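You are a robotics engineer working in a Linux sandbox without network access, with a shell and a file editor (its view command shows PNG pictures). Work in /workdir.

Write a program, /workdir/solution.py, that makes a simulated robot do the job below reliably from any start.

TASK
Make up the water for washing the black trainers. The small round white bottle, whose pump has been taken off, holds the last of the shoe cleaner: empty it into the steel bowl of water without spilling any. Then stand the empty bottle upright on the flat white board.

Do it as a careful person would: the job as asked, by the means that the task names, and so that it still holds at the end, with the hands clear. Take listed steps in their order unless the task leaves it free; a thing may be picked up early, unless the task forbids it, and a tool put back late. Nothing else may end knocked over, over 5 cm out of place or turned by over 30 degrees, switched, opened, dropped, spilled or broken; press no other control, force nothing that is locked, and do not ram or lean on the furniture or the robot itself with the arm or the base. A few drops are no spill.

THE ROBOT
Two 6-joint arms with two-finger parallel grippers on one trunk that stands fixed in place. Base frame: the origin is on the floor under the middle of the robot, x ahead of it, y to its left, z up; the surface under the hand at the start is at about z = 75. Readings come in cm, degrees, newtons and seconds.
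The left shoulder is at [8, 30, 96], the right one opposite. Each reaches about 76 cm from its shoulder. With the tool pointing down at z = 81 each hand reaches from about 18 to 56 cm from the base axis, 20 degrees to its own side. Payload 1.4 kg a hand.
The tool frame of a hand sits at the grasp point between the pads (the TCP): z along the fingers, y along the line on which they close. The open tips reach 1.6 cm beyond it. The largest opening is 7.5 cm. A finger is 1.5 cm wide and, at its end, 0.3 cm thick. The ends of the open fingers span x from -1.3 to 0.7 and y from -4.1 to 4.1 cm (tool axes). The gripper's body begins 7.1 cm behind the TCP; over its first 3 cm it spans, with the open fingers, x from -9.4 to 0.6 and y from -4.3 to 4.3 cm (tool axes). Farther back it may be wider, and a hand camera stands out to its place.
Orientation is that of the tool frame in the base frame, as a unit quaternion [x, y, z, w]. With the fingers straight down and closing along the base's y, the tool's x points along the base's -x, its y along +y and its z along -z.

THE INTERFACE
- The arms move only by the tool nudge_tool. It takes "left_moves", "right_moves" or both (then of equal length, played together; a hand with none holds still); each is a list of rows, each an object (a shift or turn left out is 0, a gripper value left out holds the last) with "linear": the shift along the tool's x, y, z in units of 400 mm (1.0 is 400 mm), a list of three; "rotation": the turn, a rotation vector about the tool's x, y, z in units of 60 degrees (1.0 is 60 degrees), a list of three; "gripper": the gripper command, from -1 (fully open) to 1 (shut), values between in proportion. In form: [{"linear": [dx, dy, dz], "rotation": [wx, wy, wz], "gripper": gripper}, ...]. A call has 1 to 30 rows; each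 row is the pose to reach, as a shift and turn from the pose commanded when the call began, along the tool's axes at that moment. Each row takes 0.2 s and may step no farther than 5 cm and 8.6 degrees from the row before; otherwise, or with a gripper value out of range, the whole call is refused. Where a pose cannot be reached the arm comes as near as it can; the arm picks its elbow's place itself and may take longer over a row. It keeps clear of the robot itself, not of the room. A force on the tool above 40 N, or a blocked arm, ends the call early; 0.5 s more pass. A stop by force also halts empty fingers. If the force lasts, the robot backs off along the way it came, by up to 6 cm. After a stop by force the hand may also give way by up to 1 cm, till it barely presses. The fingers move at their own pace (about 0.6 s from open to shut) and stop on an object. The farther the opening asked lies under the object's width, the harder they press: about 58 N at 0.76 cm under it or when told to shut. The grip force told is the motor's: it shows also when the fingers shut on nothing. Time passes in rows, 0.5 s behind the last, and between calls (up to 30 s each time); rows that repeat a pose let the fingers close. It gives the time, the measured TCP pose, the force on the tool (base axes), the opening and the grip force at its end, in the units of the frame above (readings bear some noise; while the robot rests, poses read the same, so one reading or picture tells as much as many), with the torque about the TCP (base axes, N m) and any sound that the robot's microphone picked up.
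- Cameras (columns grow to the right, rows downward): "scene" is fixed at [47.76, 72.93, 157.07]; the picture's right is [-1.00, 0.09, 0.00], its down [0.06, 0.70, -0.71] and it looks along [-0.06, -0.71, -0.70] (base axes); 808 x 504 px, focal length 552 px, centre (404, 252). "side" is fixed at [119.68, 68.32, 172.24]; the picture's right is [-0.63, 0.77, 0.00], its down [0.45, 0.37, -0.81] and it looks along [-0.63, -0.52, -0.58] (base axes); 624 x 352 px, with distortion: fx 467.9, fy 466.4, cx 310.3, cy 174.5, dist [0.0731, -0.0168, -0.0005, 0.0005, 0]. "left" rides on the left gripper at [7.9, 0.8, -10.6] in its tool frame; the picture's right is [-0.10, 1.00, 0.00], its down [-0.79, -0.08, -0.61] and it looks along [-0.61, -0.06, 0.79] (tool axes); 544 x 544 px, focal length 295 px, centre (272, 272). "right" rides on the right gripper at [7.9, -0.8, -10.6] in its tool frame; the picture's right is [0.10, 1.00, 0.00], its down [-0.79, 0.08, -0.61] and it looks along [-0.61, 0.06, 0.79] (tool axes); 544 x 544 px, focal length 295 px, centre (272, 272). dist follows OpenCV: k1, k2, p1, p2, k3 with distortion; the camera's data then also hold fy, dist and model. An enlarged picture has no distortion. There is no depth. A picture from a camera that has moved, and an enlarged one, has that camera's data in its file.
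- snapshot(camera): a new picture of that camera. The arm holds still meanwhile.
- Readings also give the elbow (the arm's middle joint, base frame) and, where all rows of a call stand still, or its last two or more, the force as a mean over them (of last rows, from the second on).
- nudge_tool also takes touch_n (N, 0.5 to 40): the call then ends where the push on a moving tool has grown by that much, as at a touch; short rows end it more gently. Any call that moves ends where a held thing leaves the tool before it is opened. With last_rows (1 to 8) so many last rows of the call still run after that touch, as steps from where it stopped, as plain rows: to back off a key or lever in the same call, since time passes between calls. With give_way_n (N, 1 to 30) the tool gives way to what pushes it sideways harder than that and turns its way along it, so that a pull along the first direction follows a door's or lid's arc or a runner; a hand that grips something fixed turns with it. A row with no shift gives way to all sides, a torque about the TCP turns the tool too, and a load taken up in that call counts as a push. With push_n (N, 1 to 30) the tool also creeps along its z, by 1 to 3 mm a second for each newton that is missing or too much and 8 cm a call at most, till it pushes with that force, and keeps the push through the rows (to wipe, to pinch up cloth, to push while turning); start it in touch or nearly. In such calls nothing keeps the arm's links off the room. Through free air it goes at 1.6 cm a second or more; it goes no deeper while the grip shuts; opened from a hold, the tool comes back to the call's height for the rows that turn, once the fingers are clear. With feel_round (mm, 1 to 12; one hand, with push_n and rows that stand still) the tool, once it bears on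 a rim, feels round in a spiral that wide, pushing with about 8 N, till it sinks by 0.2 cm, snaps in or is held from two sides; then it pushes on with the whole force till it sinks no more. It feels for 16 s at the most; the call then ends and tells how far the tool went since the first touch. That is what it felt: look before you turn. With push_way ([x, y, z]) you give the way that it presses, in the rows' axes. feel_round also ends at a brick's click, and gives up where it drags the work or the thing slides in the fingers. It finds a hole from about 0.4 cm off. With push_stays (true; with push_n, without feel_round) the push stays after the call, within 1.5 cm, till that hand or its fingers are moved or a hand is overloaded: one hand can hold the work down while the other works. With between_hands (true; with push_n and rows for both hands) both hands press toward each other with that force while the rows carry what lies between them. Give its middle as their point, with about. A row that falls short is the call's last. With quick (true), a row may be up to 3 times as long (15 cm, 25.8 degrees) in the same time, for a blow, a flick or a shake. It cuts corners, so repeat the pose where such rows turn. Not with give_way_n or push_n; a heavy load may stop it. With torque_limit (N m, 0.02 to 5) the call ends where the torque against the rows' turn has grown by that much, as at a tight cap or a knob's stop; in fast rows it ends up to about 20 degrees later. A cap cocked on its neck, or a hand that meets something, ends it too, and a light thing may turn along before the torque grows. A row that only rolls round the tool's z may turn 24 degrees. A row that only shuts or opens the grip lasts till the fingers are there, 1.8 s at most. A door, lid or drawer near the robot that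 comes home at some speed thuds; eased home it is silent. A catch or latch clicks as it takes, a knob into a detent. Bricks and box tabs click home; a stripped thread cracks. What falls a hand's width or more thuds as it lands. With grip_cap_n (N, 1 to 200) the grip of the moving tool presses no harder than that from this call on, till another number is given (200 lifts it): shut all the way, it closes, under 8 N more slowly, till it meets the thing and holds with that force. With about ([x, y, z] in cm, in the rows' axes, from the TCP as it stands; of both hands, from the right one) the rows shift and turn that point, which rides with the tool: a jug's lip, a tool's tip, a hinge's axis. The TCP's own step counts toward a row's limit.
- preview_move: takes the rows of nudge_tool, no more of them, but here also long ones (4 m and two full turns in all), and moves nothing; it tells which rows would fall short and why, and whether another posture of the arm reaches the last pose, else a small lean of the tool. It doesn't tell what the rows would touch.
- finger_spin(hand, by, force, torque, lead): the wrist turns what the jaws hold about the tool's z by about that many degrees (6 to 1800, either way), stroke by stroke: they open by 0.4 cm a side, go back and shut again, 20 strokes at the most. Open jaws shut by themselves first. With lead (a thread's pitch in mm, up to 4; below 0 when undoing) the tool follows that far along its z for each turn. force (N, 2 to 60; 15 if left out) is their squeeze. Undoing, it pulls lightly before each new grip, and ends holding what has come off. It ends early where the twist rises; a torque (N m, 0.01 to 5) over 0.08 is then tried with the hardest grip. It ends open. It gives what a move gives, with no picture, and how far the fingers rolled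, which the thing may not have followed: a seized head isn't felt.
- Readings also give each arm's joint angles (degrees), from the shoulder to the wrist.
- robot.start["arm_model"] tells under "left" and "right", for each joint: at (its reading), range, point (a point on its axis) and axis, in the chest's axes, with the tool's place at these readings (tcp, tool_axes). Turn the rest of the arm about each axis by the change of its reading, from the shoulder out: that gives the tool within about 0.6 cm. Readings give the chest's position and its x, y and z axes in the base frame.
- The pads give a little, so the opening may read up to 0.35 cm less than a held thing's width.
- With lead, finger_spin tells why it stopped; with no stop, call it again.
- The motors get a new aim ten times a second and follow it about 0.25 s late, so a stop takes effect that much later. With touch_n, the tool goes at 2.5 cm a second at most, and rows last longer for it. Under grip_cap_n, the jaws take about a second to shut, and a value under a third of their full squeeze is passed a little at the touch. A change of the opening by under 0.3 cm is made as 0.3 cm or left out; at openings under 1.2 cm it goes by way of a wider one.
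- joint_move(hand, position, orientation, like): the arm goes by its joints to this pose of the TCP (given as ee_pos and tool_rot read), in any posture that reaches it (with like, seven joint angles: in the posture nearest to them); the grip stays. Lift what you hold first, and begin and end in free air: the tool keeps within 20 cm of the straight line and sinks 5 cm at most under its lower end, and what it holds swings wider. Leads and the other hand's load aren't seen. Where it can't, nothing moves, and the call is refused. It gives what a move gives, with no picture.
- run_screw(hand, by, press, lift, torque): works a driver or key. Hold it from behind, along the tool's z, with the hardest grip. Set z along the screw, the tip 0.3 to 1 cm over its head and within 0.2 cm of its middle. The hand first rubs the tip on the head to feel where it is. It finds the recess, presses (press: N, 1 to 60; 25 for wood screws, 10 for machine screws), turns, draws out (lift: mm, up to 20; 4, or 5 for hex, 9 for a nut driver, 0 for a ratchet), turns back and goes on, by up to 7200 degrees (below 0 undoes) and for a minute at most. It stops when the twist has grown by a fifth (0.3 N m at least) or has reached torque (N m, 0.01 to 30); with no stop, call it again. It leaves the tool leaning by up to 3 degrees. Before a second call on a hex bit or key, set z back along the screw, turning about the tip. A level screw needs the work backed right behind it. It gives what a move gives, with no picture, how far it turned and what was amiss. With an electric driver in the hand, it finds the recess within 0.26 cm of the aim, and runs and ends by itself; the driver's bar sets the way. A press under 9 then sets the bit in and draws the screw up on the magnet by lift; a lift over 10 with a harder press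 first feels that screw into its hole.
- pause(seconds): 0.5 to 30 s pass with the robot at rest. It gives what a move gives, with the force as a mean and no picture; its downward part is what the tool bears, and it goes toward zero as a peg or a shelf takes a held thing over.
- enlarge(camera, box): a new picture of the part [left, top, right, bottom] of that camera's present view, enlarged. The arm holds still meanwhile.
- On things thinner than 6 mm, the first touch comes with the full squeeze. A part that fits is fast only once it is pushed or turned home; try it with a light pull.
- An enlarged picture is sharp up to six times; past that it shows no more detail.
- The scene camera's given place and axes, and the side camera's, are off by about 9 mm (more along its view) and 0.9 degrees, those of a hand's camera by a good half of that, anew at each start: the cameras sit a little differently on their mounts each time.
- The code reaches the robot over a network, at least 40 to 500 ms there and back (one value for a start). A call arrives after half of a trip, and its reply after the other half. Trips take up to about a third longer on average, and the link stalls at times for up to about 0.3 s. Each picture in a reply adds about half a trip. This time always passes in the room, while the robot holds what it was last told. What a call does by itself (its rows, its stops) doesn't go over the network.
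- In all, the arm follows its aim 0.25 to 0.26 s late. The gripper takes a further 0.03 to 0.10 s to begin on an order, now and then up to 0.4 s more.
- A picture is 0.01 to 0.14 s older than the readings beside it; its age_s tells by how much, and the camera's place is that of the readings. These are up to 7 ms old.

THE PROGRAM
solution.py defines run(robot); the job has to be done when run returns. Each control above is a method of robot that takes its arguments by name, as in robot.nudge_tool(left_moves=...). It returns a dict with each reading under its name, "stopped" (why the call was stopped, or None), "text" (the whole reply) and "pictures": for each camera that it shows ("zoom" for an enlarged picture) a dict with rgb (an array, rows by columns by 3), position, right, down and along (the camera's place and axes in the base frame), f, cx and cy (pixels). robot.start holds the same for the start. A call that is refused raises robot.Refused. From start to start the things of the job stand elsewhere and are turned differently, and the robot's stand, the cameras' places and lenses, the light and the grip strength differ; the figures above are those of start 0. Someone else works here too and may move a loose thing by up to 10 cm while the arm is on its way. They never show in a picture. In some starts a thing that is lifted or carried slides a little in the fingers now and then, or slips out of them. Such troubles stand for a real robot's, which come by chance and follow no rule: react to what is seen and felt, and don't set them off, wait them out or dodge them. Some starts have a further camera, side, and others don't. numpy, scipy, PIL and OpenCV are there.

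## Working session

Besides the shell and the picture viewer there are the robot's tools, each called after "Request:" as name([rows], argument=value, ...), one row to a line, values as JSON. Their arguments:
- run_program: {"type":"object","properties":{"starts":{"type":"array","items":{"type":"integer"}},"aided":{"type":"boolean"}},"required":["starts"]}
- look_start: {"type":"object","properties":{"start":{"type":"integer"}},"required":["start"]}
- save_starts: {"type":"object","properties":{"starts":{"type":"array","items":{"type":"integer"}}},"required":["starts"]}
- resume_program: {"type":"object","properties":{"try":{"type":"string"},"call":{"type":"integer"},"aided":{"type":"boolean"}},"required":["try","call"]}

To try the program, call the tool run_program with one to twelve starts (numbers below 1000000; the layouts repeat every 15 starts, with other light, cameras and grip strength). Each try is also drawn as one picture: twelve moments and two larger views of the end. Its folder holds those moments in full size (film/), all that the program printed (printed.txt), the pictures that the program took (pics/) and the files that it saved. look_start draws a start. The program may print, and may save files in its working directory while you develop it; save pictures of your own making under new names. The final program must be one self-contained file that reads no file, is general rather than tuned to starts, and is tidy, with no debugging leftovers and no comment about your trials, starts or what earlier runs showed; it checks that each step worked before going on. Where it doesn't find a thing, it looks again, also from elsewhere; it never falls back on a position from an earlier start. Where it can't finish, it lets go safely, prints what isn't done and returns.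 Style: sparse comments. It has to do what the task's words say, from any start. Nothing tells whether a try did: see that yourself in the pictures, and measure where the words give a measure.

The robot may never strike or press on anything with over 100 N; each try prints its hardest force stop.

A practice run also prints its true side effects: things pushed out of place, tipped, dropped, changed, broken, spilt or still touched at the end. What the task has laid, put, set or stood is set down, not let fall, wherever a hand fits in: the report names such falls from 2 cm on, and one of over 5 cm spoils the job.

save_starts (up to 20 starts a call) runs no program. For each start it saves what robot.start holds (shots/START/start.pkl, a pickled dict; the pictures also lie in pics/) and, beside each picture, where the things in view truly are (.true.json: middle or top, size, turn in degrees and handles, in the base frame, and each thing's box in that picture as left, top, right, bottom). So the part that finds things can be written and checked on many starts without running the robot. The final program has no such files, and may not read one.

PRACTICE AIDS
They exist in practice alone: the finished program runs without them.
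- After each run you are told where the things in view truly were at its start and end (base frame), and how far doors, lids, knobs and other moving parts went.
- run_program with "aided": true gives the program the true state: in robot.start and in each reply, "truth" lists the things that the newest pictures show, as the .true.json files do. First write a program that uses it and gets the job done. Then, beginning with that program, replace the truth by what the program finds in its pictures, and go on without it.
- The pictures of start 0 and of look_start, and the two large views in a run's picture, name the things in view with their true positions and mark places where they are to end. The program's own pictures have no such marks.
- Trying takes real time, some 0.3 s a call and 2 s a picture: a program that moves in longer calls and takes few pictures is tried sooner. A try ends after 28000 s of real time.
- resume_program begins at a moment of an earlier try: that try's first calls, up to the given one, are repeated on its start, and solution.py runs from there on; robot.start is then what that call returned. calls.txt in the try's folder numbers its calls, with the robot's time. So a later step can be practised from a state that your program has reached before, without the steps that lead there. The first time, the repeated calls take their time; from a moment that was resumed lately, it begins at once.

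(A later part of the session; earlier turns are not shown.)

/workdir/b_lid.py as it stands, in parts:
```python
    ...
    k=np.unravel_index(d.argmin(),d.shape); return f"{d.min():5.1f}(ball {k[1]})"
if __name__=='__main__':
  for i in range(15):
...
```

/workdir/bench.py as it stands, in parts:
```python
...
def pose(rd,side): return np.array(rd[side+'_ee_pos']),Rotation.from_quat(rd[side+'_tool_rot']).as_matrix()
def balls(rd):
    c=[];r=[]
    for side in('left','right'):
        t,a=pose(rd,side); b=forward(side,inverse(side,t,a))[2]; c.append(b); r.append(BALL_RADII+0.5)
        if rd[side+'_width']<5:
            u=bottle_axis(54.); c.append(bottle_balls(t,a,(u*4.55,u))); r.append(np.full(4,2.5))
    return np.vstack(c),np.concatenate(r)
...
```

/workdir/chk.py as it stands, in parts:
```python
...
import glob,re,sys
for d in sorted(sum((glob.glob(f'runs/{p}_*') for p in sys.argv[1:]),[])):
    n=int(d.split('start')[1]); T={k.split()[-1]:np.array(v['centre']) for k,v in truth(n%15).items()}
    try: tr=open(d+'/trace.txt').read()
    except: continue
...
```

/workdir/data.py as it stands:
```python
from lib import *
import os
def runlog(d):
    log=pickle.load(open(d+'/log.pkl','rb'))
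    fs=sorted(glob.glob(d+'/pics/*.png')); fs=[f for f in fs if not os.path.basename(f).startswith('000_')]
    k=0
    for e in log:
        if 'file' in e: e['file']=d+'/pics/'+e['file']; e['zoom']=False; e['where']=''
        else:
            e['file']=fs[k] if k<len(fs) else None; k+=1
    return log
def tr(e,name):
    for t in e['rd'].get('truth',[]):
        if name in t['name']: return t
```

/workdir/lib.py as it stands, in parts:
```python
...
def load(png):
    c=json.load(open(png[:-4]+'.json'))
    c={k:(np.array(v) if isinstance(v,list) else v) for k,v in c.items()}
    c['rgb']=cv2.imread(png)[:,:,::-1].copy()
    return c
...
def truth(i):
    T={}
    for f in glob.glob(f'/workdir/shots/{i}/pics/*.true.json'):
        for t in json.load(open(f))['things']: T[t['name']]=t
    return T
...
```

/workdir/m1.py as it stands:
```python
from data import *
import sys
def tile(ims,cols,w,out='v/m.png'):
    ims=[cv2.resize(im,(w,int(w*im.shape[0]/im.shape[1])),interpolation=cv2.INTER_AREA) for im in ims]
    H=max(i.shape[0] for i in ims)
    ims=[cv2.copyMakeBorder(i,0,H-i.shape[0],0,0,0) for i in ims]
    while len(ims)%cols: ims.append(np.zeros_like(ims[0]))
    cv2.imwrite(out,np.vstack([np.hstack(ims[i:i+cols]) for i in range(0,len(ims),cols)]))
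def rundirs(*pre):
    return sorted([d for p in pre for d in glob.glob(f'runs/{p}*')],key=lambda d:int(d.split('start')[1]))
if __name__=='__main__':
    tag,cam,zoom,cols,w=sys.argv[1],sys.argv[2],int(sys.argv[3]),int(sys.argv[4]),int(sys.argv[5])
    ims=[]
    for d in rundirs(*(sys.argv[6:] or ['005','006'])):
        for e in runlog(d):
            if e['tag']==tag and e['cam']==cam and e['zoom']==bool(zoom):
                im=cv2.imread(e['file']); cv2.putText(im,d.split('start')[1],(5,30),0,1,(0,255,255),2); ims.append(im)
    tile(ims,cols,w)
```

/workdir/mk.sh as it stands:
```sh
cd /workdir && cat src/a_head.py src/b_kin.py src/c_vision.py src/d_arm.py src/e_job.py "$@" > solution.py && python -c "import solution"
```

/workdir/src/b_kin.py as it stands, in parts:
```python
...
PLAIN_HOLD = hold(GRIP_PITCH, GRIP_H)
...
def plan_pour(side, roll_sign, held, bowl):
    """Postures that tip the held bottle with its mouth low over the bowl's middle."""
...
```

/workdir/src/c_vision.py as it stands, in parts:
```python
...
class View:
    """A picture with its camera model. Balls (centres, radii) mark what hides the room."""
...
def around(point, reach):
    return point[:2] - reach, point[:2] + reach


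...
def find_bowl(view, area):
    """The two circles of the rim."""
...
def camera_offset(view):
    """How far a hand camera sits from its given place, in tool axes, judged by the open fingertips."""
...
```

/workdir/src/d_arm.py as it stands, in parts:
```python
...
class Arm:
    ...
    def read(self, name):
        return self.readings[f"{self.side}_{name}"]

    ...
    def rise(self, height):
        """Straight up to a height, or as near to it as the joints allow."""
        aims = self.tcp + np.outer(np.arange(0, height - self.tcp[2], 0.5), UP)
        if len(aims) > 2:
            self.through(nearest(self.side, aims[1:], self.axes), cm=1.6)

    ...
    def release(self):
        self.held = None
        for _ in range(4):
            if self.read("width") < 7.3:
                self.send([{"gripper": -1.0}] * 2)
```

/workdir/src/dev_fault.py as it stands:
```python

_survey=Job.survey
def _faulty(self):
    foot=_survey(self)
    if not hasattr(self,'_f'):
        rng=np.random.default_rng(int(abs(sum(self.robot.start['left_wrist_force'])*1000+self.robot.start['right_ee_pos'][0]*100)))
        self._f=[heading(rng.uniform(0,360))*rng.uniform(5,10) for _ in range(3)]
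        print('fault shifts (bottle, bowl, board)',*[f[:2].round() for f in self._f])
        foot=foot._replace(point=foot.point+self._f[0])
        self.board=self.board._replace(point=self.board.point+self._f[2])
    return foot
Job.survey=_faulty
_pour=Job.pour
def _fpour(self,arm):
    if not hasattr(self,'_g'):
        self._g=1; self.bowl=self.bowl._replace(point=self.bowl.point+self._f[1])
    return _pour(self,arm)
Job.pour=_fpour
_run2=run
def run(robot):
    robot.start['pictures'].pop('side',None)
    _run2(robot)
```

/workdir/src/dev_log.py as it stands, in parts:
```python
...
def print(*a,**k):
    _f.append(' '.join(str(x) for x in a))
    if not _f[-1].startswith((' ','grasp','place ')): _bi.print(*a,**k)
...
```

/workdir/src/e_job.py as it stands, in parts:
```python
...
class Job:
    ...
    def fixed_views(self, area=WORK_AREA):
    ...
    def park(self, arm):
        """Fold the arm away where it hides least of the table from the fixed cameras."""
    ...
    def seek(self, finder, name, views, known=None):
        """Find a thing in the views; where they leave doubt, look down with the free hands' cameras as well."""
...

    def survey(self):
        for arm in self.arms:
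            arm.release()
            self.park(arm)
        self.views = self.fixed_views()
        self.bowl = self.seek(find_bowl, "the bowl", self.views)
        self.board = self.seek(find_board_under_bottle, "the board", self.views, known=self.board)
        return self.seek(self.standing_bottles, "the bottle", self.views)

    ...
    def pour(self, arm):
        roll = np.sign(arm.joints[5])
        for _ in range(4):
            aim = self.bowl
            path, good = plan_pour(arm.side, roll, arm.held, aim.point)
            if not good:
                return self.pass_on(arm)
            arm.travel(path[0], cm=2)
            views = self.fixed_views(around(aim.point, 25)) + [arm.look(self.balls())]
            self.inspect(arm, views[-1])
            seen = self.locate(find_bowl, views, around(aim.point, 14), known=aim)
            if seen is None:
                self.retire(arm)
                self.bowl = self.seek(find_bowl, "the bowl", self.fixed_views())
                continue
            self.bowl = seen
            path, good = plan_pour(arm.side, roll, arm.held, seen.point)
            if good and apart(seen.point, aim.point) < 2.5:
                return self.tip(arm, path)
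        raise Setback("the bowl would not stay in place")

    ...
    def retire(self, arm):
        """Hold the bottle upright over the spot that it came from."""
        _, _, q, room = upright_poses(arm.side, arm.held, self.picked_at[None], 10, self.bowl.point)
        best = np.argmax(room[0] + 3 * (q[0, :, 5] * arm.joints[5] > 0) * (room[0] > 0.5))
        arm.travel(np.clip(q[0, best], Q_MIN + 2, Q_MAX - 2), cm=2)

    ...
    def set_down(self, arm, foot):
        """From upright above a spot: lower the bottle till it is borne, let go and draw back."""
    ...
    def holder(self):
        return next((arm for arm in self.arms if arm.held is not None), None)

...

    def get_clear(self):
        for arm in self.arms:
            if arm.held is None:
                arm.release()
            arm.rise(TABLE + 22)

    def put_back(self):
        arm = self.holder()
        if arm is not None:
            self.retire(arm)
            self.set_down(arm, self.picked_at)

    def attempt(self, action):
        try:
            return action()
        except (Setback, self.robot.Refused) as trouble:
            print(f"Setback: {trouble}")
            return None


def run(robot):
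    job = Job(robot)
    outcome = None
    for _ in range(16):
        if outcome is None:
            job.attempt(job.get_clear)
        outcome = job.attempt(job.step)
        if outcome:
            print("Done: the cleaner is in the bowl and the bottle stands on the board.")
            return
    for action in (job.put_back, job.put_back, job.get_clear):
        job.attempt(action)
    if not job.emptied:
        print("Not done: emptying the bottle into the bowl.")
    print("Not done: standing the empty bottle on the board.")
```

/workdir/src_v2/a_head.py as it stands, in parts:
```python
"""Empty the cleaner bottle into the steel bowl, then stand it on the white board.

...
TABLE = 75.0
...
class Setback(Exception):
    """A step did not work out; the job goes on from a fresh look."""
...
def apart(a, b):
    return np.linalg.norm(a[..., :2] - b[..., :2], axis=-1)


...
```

```bash
cd /workdir; python - <<'E'
def sub(f,a,b):
    s=open(f).read(); assert s.count(a)==1,(f,a,s.count(a)); open(f,'w').write(s.replace(a,b))
J='src/e_job.py'
sub(J,'''    def survey(self):
        for arm in self.arms:
            arm.release()
            self.park(arm)
        self.views = self.fixed_views()
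        self.bowl = self.seek(find_bowl, "the bowl", self.views)
        self.board = self.seek(find_board_under_bottle, "the board", self.views, known=self.board)
        return''','''    def map_table(self):
        self.views = self.fixed_views()
        self.bowl = self.seek(find_bowl, "the bowl", self.views)
        self.board = self.seek(find_board_under_bottle, "the board", self.views, known=self.board)

    def survey(self):
        """With both arms out of the way, find the bowl, the board and the standing bottle."""
        for arm in self.arms:
            arm.release()
            self.park(arm)
        self.map_table()
        return''')
sub(J,'''            if seen is None:
                self.retire(arm)
                self.bowl = self.seek(find_bowl, "the bowl", self.fixed_views())
                continue
''','''            if seen is None:
                raise Setback("the bowl is not where it was")
''')
sub(J,'''            if seen is None:
                self.retire(arm)
                self.board = self.seek(find_board, "the board", self.fixed_views())
                continue
''','''            if seen is None:
                raise Setback("the board is not where it was")
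''')
s=open(J).read()
a=s.index("    def get_clear(self):")
s=s[:a]+'''    def get_clear(self):
        for arm in self.arms:
            if arm.held is None:
                arm.release()
            arm.rise(TABLE + 22)

    def recover(self):
        """Get the hands clear of the table and, if one holds the bottle, look at the table afresh."""
        self.get_clear()
        if self.holder() is not None:
            self.retire(self.holder())
            self.map_table()

    def put_back(self):
        arm = self.holder()
        if arm is not None:
            self.retire(arm)
            self.set_down(arm, self.picked_at)

    def attempt(self, action):
        """The action's result, or None after a setback."""
        try:
            return action()
        except (Setback, self.robot.Refused) as trouble:
            print(f"Setback: {trouble}")
            return None


def run(robot):
    job = Job(robot)
    job.attempt(job.get_clear)
    setbacks = 0
    for _ in range(20):
        done = job.attempt(job.step)
        if done:
            print("Done: the cleaner is in the bowl and the bottle stands on the board.")
            return
        setbacks = setbacks + 1 if done is None else 0
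        if setbacks == 7:
            break
        if setbacks:
            job.attempt(job.recover)
    for action in (job.put_back, job.put_back, job.get_clear):
        job.attempt(action)
    if not job.emptied:
        print("Not done: emptying the bottle into the bowl.")
    print("Not done: standing the empty bottle on the board.")
'''
open(J,'w').write(s)
E
sh mk.sh src/dev_log.py src/dev_fault.py; cat > b_reach.py <<'E'
from bench import *
for side,o in(('right',1),('left',-1)):
  for y in(-15,-5,5,12):
    print(side,y,[x for x in range(50,90,2) if plan_pour(side,-o,PLAIN_HOLD,np.array([x,y,84.6]))[1]][::1][0:1],[x for x in range(66,90,2) if plan_pour(side,-o,PLAIN_HOLD,np.array([x,y,84.6]))[1]][-1:])
E
python b_reach.py; sh tr.sh runs/014_start3000 120 | grep -E 'agree|pour>|tip' | head -24
```

```text
right -15 [50] [82]
right -5 [50] [80]
right 5 [50] [76]
right 12 [50] [72]
left -15 [50] [70]
left -5 [50] [76]
left 5 [50] [80]
left 12 [50] [82]
 agree 0.75 [62.3 1.3 84.6] 0.0 [(0.75, 3.9)]
 agree 0.57 [33.6 30.6 77.2] 9.0 [(0.57, 3.2)]
 agree 0.95 [ 31.08 -15.8 75. ] 0.0 [(0.95, 4.0)]
 #28 t=55.4 r _fpour>pour>travel n=19 p=[50.51, -3.82, 107.17] w=3.55 g=9.0 B=[50.1, -1.8, 107.3] tilt 50 
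 #29 t=60.0 r _fpour>pour>travel n=19 p=[65.62, 14.14, 95.59] w=3.55 g=9.0 B=[64.3, 15.8, 96.3] tilt 57 
 #30 pic 'scene' start _fpour>pour>fixed_views B=[64.2, 15.8, 96.2] tilt 57
 #31 pic 'right'} start _fpour>pour B=[64.2, 15.7, 96.2] tilt 57
 agree 0.36 [63.38 3.45 84.6 ] 0.0 [(0.2, 3.0), (0.11, 3.9), (0.06, 1.8)]
 #32 t=63.6 r _fpour>pour>travel n=6 p=[63.61, 8.4, 92.1] w=3.55 g=9.5 B=[62.6, 10.2, 92.2] tilt 53 
 #33 pic 'scene' start _fpour>pour>fixed_views B=[62.6, 10.2, 92.2] tilt 53
 #34 pic 'right'} start _fpour>pour B=[62.6, 10.2, 92.3] tilt 53
 agree 0.56 [63.55 -4.48 84.6 ] 0.0 [(0.2, 3.0), (0.13, 3.9), (0.23, 1.4)]
 #35 t=67.5 r _fpour>pour>travel n=7 p=[64.44, 0.34, 95.24] w=3.55 g=9.1 B=[63.8, 2.3, 95.7] tilt 55 
 #36 pic 'scene' start _fpour>pour>fixed_views B=[63.8, 2.3, 95.7] tilt 55
 #37 pic 'right'} start _fpour>pour B=[63.8, 2.3, 95.7] tilt 55
 agree 1.01 [62.82 -5.69 84.6 ] 0.0 [(0.2, 3.0), (0.59, 3.9), (0.22, 1.5)]
 #38 t=75.0 r _fpour>pour>tip n=26 p=[66.51, -1.0, 93.48] w=3.55 g=9.4 B=[66.3, 0.7, 95.0] tilt 94 
 #39 t=80.8 r _fpour>pour>tip n=25 p=[65.71, -3.19, 102.45] w=3.55 g=8.6 B=[64.1, -2.6, 105.6] tilt 144 
 #40 t=85.5 r _fpour>pour>tip>wait n=0 p=[65.7, -3.17, 102.42] w=3.55 g=9.1 B=[64.1, -2.6, 105.6] tilt 144 
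 #41 t=91.4 r _fpour>pour>tip n=25 p=[63.67, -1.15, 97.08] w=3.55 g=8.8 B=[63.3, 0.5, 97.6] tilt 57 
 agree 0.69 [33.97 26.74 77.2 ] 9.0 [(0.2, 3.0), (0.37, 3.2), (0.12, 2.2)]
 agree 0.74 [62.3 1.3 84.6] 0.0 [(0.74, 3.9)]
 agree 0.78 [33.7 29.52 77.2 ] 9.0 [(0.2, 3.0), (0.58, 3.2)]
 agree 0.86 [33.72 9.64 75. ] 0.0 [(0.86, 3.5)]
```

```bash
cd /workdir; cat > b_bowl.py <<'E'
from bench import *
import glob,re,sys
def hv(log,e):
    best=(np.zeros(3),0.6)
    for x in log:
        if x is e: break
        if x['cam']==e['cam'] and x['rd'][e['cam']+'_width']>7.3:
            t,a=pose(x['rd'],e['cam']); v=View(load(x['file'])); v.tool=a; v.tcp=t
            if 'off' not in x: x['off']=camera_offset(v)
            if x['off'][1]>best[1]: best=x['off']
    t,a=pose(e['rd'],e['cam']); v=View(load(e['file']),balls(e['rd'])); v.tool=a; v.tcp=t; v.eye=v.eye+a@best[0]; v.skew=0.06
    return v
if __name__=='__main__':
  for d in sorted(sum((glob.glob(f'runs/{p}_*') for p in sys.argv[1:]),[])):
    n=int(d.split('start')[1]); B=np.array(truth(n%15)['steel bowl']['centre']); log=runlog(d); out=[]
    for e in log:
        if e.get('where','').endswith('pour') and e['cam'] in('left','right'):
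            v=hv(log,e); ms=find_bowl(v,around(B,18))
            out.append(' '.join(f"{m.score:.2f}/{apart(m.point,B):.1f}" for m in ms[:2]))
    tr=open(d+'/trace.txt').read(); m=re.findall(r'(?:agree \S+|locate find_bowl[^\n]*?array\()\s*\[([^]]*)\][^\n]*\n[^\n]*>tip',tr)
    fe=apart(np.array(m[0].replace(',',' ').split(),float),B) if m else np.nan
    print(d[-4:],f"fused {fe:.1f} |",' | '.join(out))
E
python b_bowl.py 011 012 013 014
```

```text
1001 fused 1.4 | 0.21/1.2 0.05/27.1
1002 fused 0.3 | 0.23/0.6 0.05/27.3
1003 fused 0.8 | 0.15/1.5 0.07/26.6
1004 fused 0.8 | 0.22/1.4 0.05/20.1
1005 fused 1.6 | 0.20/3.2 0.07/29.1
1006 fused 0.3 | 0.20/0.2 0.06/25.8
1007 fused 1.1 | 0.22/1.3 0.06/26.3
1008 fused 0.4 | 0.21/2.5 0.06/21.5
1009 fused 0.8 | 0.21/2.4 0.07/36.4
1010 fused 0.3 | 0.25/0.9 0.06/27.3
1011 fused 0.9 | 0.18/0.5 0.06/25.6
1012 fused 1.0 | 0.23/0.8 0.06/29.2
1020 fused 0.3 | 0.17/0.8 0.10/29.0
1029 fused 1.5 | 0.20/1.6 0.07/26.2
1032 fused nan | 
1034 fused 0.7 | 0.22/2.7 0.13/22.5
1035 fused 1.2 | 0.18/1.1 0.10/20.8
1044 fused 0.7 | 0.19/1.4 0.06/25.8
1047 fused 1.8 | 0.20/0.2 0.07/26.9
1049 fused 1.5 | 0.20/2.6 0.11/38.1
1050 fused 0.4 | 0.20/1.1 0.10/31.2
1059 fused 1.0 | 0.25/1.4 0.08/31.2
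1062 fused 0.4 | 0.21/1.2 0.08/20.4
1064 fused 1.2 | 0.20/0.6 0.12/38.4
1032 fused 1.3 | 0.27/26.9 0.20/1.2
1065 fused 1.4 | 0.21/3.0 0.07/30.6
1074 fused 0.7 | 0.25/1.5 0.06/26.4
1077 fused 1.1 | 0.19/0.6 0.06/25.1
1079 fused 0.6 | 0.24/0.8 0.12/22.6
1092 fused 0.5 | 0.19/0.4 0.08/20.6
2001 fused 0.2 | 0.22/0.4 0.07/28.1
2002 fused 0.6 | 0.25/1.0 0.05/21.1
2003 fused 0.5 | 0.21/1.3 0.06/26.1
2004 fused 0.7 | 0.23/1.5 0.05/20.5
2006 fused 0.7 | 0.21/1.3 0.08/22.1
2008 fused 0.7 | 0.14/2.0 0.06/22.9
3000 fused 1.6 | 0.07/28.7 0.06/9.2 | 0.23/2.2 0.06/25.3 | 0.21/4.6 0.08/29.1
3001 fused 0.8 | 0.20/1.6 0.04/14.0 | 0.18/1.1 0.05/23.3
3002 fused 1.2 | 0.24/1.6 0.06/28.1 | 0.19/0.4 0.06/21.9
3004 fused 1.2 | 0.27/0.3 0.06/21.2 | 0.20/2.5 0.06/20.9
3006 fused 0.3 | 0.28/0.1 0.09/21.1 | 0.26/0.6 0.08/26.7
3008 fused nan | 
3009 fused 0.4 | 0.26/0.9 0.11/28.8 | 0.22/1.6 0.05/20.8
3011 fused 1.2 | 0.25/1.5 0.06/29.6 | 0.21/1.7 0.05/25.4
3012 fused 1.8 | 0.12/23.3 0.11/1.1 | 0.18/1.1 0.05/25.6
3014 fused 1.3 | 0.22/2.3 0.10/21.3
```

```bash
cd /workdir && cat mk.sh && wc -l src/* && cat src/e_job.py
```

```text
cd /workdir && cat src/a_head.py src/b_kin.py src/c_vision.py src/d_arm.py src/e_job.py "$@" > solution.py && python -c "import solution"
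   55 src/a_head.py
   61 src/aided_job.py
  150 src/b_kin.py
  308 src/c_vision.py
  163 src/d_arm.py
   22 src/dev_fault.py
   45 src/dev_log.py
   47 src/dev_pivot.py
  360 src/e_job.py
 1211 total
# ---------------------------------------------------------------- the job

def board_margin(board, points):
    """How far inside the board's edges the points lie."""
    local = (points - board.point) @ heading(np.array([board.yaw, board.yaw + 90])).T
    return (BOARD_HALF - np.abs(local)).min(-1)


class Job:
    def __init__(self, robot):
        self.robot, readings = robot, dict(robot.start)
        self.arms = [Arm(robot, side, readings) for side in ("right", "left")]
        self.arms[0].other, self.arms[1].other = self.arms[::-1]
        self.cameras = {name: View(p) for name, p in robot.start["pictures"].items() if name in ("scene", "side")}
        self.views = self.bowl = self.board = self.picked_at = self.full_shade = self.next_arm = None
        self.emptied, self.pours, self.mistaken, self.tried = False, 0, [], []

    # Looking

    def balls(self):
        return [np.concatenate(part) for part in zip(*(arm.balls() for arm in self.arms))]

    def fixed_views(self, area=WORK_AREA):
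        corners = np.array(list(itertools.product(*np.transpose(area), (TABLE, TABLE + 15))))
        views = []
        for name, whole in self.cameras.items():
            pixels = whole.project(corners)
            low, high = np.maximum(pixels.min(0), 0), np.minimum(pixels.max(0), whole.size)
            if (high - low).min() > 20:
                reply = self.robot.enlarge(camera=name, box=np.r_[low, high].astype(int).tolist())
                views.append(View(reply["pictures"]["zoom"], self.balls()))
        return views

    def park(self, arm):
        """Fold the arm away where it hides least of the table from the fixed cameras."""
        outward = np.sign(ARM_BASE[arm.side][1])
        postures = np.array([[outward * swing, -25, 95, 85, 0, 0] for swing in (55.0, 35, 75, 90)])
        spots = at_height(np.mgrid[25:76:5, -40:41:5].reshape(2, -1).T, TABLE + 6)
        hidden = [sum(view.hides(forward(arm.side, q)[2], BALL_RADII, unit(spots - view.eye)).sum()
                      for view in self.cameras.values()) for q in postures]
        arm.rise(TABLE + 22)
        arm.travel(postures[np.argmin(hidden)])

    def locate(self, finder, views, area=WORK_AREA, known=None):
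        """Where the views agree that a thing is, or None. Less is asked of them where it was last seen."""
        sightings = [] if known is None else [([known._replace(score=0.2)], 3.0)]
        favourites = []
        for view in views:
            matches = finder(view, area)
            if matches:
                favourites.append((view, max(matches, key=lambda m: m.score)))
                sightings.append((matches, view.doubt(favourites[-1][1].point)))
        best = agree(sightings)
        if best.score < 0.27:
            return None
        # Bring the views into line, so that the next thing is found in its true place beside this one.
        for view, match in favourites:
            if match.score > 0.15 and apart(match.point, best.point) < 2.5 * view.doubt(best.point):
                view.eye = view.eye + at_height(best.point - match.point, 0)
        return best

    def seek(self, finder, name, views, known=None):
        """Find a thing in the views; where they leave doubt, look down with the free hands' cameras as well."""
        found = self.locate(finder, views, known=known)
        for arm in self.arms:
            if arm.held is None and (found is None or found.score < 0.45):
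                inward = -np.sign(ARM_BASE[arm.side][1])
                for swing, shoulder in ((45, 30), (15, 30), (-10, 0), (45, 0)):
                    posture = np.array([inward * swing, shoulder, 78 - shoulder, 90, 0, 0])
                    if arm.route(posture) is None:
                        continue
                    arm.travel(posture)
                    views = views + [arm.look(self.balls())]
                    found = self.locate(finder, views, known=known)
                    if found is not None and found.score >= 0.45:
                        break
                self.park(arm)
        if found is None:
            self.mistaken = []
            raise Setback(f"{name} was not found")
        return found

    def standing_bottles(self, view, area):
        """Matches given by the bottle's foot, on the table or on the board."""
        found = []
        for floor in (TABLE, TABLE + BOARD_H):
            for match in find_bottle(view, area, floor):
                foot = at_height(match.point, floor)
                margin = board_margin(self.board, foot)
                borne = margin > 0 if floor > TABLE else margin < 0
                if borne and all(apart(foot, spot) > 4 for spot in self.mistaken):
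                    found.append(Match(match.score, foot))
        return found

    def map_table(self):
        self.views = self.fixed_views()
        self.bowl = self.seek(find_bowl, "the bowl", self.views)
        self.board = self.seek(find_board_under_bottle, "the board", self.views, known=self.board)

    def survey(self):
        """With both arms out of the way, find the bowl, the board and the standing bottle."""
        for arm in self.arms:
            arm.release()
            self.park(arm)
        self.map_table()
        return self.seek(self.standing_bottles, "the bottle", self.views)

    def inspect(self, arm, view):
        """Measure how the bottle sits in the fingers now. Gives the shades of its bottom, if that is in sight."""
        quality, (mouth, axis), shades = look_into(view, arm.held, arm.read("width"))
        if quality < 0.47:
            return None
        arm.held = mouth, axis
        return shades if angle_between(arm.camera_place + arm.offset - mouth, axis) < 12 else None

    # Choosing

    def choose_grasp(self, arms, foot):
        options = []
        for arm in arms:
            tcp, axes, q, room = (a[0] for a in upright_poses(arm.side, PLAIN_HOLD, foot[None], 10, self.bowl.point))
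            inner_side = q[:, 5] * ARM_BASE[arm.side][1] > 0
            tried = [way for who, way in self.tried if who is arm]
            merit = np.minimum(room, 3) + 0.1 * room + inner_side * (room > 1.8)
            merit -= 0.8 * sum(angle_between(axes[..., 2], way) < 15 for way in tried)
            k = np.argmax(np.where(room > 0.3, merit, room - 10))
            if room[k] > -1.5:
                rank = (room[k] > 0.3, -(len(tried) // 2), arm is self.next_arm,
                        room[k] > 1.8 and self.serves_board(arm), merit[k] - 0.03 * apart(foot, ARM_BASE[arm.side]))
                options.append((rank, arm, tcp[k], axes[k]))
        if not options:
            raise Setback("the bottle is out of reach")
        return max(options, key=lambda option: option[0])[1:]

    def board_spots(self, spread=0.4):
        """Spots for the bottle's foot within this share of the way to the board's edges, and how good they are."""
        local = np.mgrid[-11:11.1:1.375, -5.5:5.6:1.1].reshape(2, -1).T
        local = local[np.linalg.norm(local / BOARD_HALF, axis=1) <= spread]
        feet = self.board.point + local @ heading(np.array([self.board.yaw, self.board.yaw + 90]))
        return feet, 2 * np.minimum(board_margin(self.board, feet), 8) - 0.3 * apart(feet, self.board.point)

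    def table_spots(self, arm):
        """Bare spots on the table from which this arm can pick the bottle up, and how good they are."""
        front = max(min(self.picked_at[0], self.board.point[0]) - 2, WORK_AREA[0][0])
        feet = at_height(np.mgrid[front:64:2, -30:31:2].reshape(2, -1).T, TABLE)
        clutter = np.mean([clutter_round(view, feet) for view in self.views], 0)
        reach = upright_poses(arm.side, PLAIN_HOLD, feet, 10, self.bowl.point)[3].max(1)
        good = (reach > 1.8) & (board_margin(self.board, feet) < -6) & (apart(feet, self.bowl.point) > BOWL_R + 9)
        good &= (clutter < 0.2) | (apart(feet, self.picked_at) < 2)
        return feet[good], -40 * clutter[good]

    def choose_place(self, arm, held, spots):
        feet, worth = spots
        if not len(feet):
            return None
        _, _, q, room = upright_poses(arm.side, held, feet, 8, self.bowl.point)
        merit = 3 * np.minimum(room, 2.5) + worth[:, None] + 3 * (q[..., 5] * arm.joints[5] > 0)
        k = np.unravel_index(np.argmax(np.where(room > 1, merit, -99)), room.shape)
        return (feet[k[0]], q[k]) if room[k] > 1 else None

    def serves_board(self, arm):
        return self.choose_place(arm, PLAIN_HOLD, self.board_spots()) is not None

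    def choose_board_place(self, arm):
        """Near the board's middle; farther out only if the other arm cannot take over."""
        place = self.choose_place(arm, arm.held, self.board_spots())
        if place is None and (self.next_arm is not None or not self.serves_board(arm.other)):
            return self.choose_place(arm, arm.held, self.board_spots(spread=1))
        return place

    # Handling

    def pick_up(self, foot):
        arm, tcp, axes = self.choose_grasp(self.arms, foot)
        try:
            seen = self.spot_from_above(arm, foot, tcp, axes)
            _, tcp, axes = self.choose_grasp([arm], at_height(seen, foot[2]))
            arm.travel(nearest(arm.side, tcp + 10 * UP, axes))
            self.picked_at = self.close_in(arm, at_height(seen, foot[2]), axes)
            arm.grip(PLAIN_HOLD)
        except Setback:
            self.tried.append((arm, axes[:, 2]))
            raise
        self.mistaken, self.tried = [], []
        arm.rise(tcp[2] + 13)
        shades = self.inspect(arm, arm.look())
        if shades is not None and not self.pours:
            self.full_shade = shades[1]

    def spot_from_above(self, arm, foot, tcp, axes):
        for back in (3, 11):
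            arm.travel(nearest(arm.side, tcp + 15 * UP - back * unit(at_height(axes[:, 2], 0)), axes))
            seen = sight_standing(arm.look(), foot)
            if seen is not None:
                return seen
        self.mistaken.append(foot)
        raise Setback("the bottle is not where it seemed to be")

    def close_in(self, arm, foot, axes):
        """Centre the open fingers over the bottle, then lower them round it. Gives the place of its foot."""
        seen = foot
        for above, within in [(6.5, 0.25)] * 4 + [(0, 0.5)] * 2:
            aim = seen + (GRIP_H + above) * UP
            if apart(arm.tcp, aim) < within and arm.tcp[2] < aim[2] + 1.5:
                continue
            arm.settle(aim, axes)
            seen = sight_standing(arm.look(), at_height(seen, foot[2]))
            if seen is None or apart(seen, arm.tcp) > (4 if above else 1.4):
                raise Setback("the bottle is no longer under the hand")
            seen[2] = np.clip(seen[2], foot[2] - 0.8, foot[2] + 1.2)
        return at_height(seen, foot[2])

    def pour(self, arm):
        roll = np.sign(arm.joints[5])
        for _ in range(4):
            aim = self.bowl
            path, good = plan_pour(arm.side, roll, arm.held, aim.point)
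            if not good:
                return self.pass_on(arm)
            arm.travel(path[0], cm=2)
            views = self.fixed_views(around(aim.point, 25)) + [arm.look(self.balls())]
            self.inspect(arm, views[-1])
            seen = self.locate(find_bowl, views, around(aim.point, 14), known=aim)
            if seen is None:
                raise Setback("the bowl is not where it was")
            self.bowl = seen
            path, good = plan_pour(arm.side, roll, arm.held, seen.point)
            if good and apart(seen.point, aim.point) < 2.5:
                return self.tip(arm, path)
        raise Setback("the bowl would not stay in place")

    def tip(self, arm, path):
        try:
            arm.through(path[1:], cm=1, degrees=3)
            arm.wait(4)
            self.emptied, self.pours = True, self.pours + 1
        finally:
            if arm.held is not None:
                back = path[np.abs(path - arm.joints).sum(1).argmin()::-1]
                arm.through(back - np.outer(np.minimum(np.arange(len(back)), 4), [0, 1, 0, 0, 0, 0]))

    def retire(self, arm):
        """Hold the bottle upright over the spot that it came from."""
        _, _, q, room = upright_poses(arm.side, arm.held, self.picked_at[None], 10, self.bowl.point)
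        best = np.argmax(room[0] + 3 * (q[0, :, 5] * arm.joints[5] > 0) * (room[0] > 0.5))
        arm.travel(np.clip(q[0, best], Q_MIN + 2, Q_MAX - 2), cm=2)

    def stand_on_board(self, arm):
        for _ in range(4):
            place = self.choose_board_place(arm)
            if place is None:
                return self.pass_on(arm)
            foot, posture = place
            arm.travel(posture)
            view, planned_axis = arm.look(self.balls()), arm.held[1]
            shades = self.inspect(arm, view)
            if shades is not None and self.full_shade and self.pours < 2 and shades[0] > 0.62 * self.full_shade:
                self.emptied = False
                raise Setback("there is still cleaner in the bottle")
            seen = self.locate(find_board, self.fixed_views() + [view], known=self.board)
            if seen is None:
                raise Setback("the board is not where it was")
            aim, self.board = self.board, seen
            safe = board_margin(seen, foot) > min(board_margin(aim, foot) - 0.7, 6)
            if safe and apart(seen.point, aim.point) < 3 and angle_between(arm.held[1], planned_axis) < 6:
                return self.set_down(arm, foot)
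        raise Setback("the board would not stay in place")

    def pass_on(self, arm):
        """Stand the bottle on the table for the other arm to take."""
        self.next_arm = arm.other
        spots = self.table_spots(arm.other)
        for _ in range(4):
            place = self.choose_place(arm, arm.held, spots)
            if place is None:
                raise Setback("there is no bare spot for the bottle in reach")
            arm.travel(place[1], cm=2)
            planned_axis = arm.held[1]
            self.inspect(arm, arm.look())
            if angle_between(arm.held[1], planned_axis) < 6:
                return self.set_down(arm, place[0])
        raise Setback("the bottle would not stay in place in the fingers")

    def set_down(self, arm, foot):
        """From upright above a spot: lower the bottle till it is borne, let go and draw back."""
        mouth, axis = arm.held
        axes = turn_between(arm.axes @ axis, UP) @ arm.axes
        tcp = foot - axes @ (mouth - BOTTLE_H * axis)
        arm.line(tcp + 1.8 * UP, axes, cm=1)
        if not arm.touch_down(tcp[2] - 3):
            raise Setback("nothing bore the bottle")
        arm.release()
        arm.withdraw()

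    # The whole

    def holder(self):
        return next((arm for arm in self.arms if arm.held is not None), None)

    def step(self):
        """Do what is due next; True once all is done."""
        arm = self.holder()
        if arm is None:
            foot = self.survey().point
            if self.emptied and foot[2] > TABLE + 1 and board_margin(self.board, foot) > 1.5:
                return True
            self.pick_up(foot)
        elif self.emptied:
            self.stand_on_board(arm)
        else:
            self.pour(arm)
        return False

    def get_clear(self):
        for arm in self.arms:
            if arm.held is None:
                arm.release()
            arm.rise(TABLE + 22)

    def recover(self):
        """Get the hands clear of the table and, if one holds the bottle, look at the table afresh."""
        self.get_clear()
        if self.holder() is not None:
            self.retire(self.holder())
            self.map_table()

    def put_back(self):
        arm = self.holder()
        if arm is not None:
            self.retire(arm)
            self.set_down(arm, self.picked_at)

    def attempt(self, action):
        """The action's result, or None after a setback."""
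        try:
            return action()
        except (Setback, self.robot.Refused) as trouble:
            print(f"Setback: {trouble}")
            return None


def run(robot):
    job = Job(robot)
    job.attempt(job.get_clear)
    setbacks = 0
    for _ in range(20):
        done = job.attempt(job.step)
        if done:
            print("Done: the cleaner is in the bowl and the bottle stands on the board.")
            return
        setbacks = setbacks + 1 if done is None else 0
        if setbacks == 7:
            break
        if setbacks:
            job.attempt(job.recover)
    for action in (job.put_back, job.put_back, job.get_clear):
        job.attempt(action)
    if not job.emptied:
        print("Not done: emptying the bottle into the bowl.")
    print("Not done: standing the empty bottle on the board.")
```

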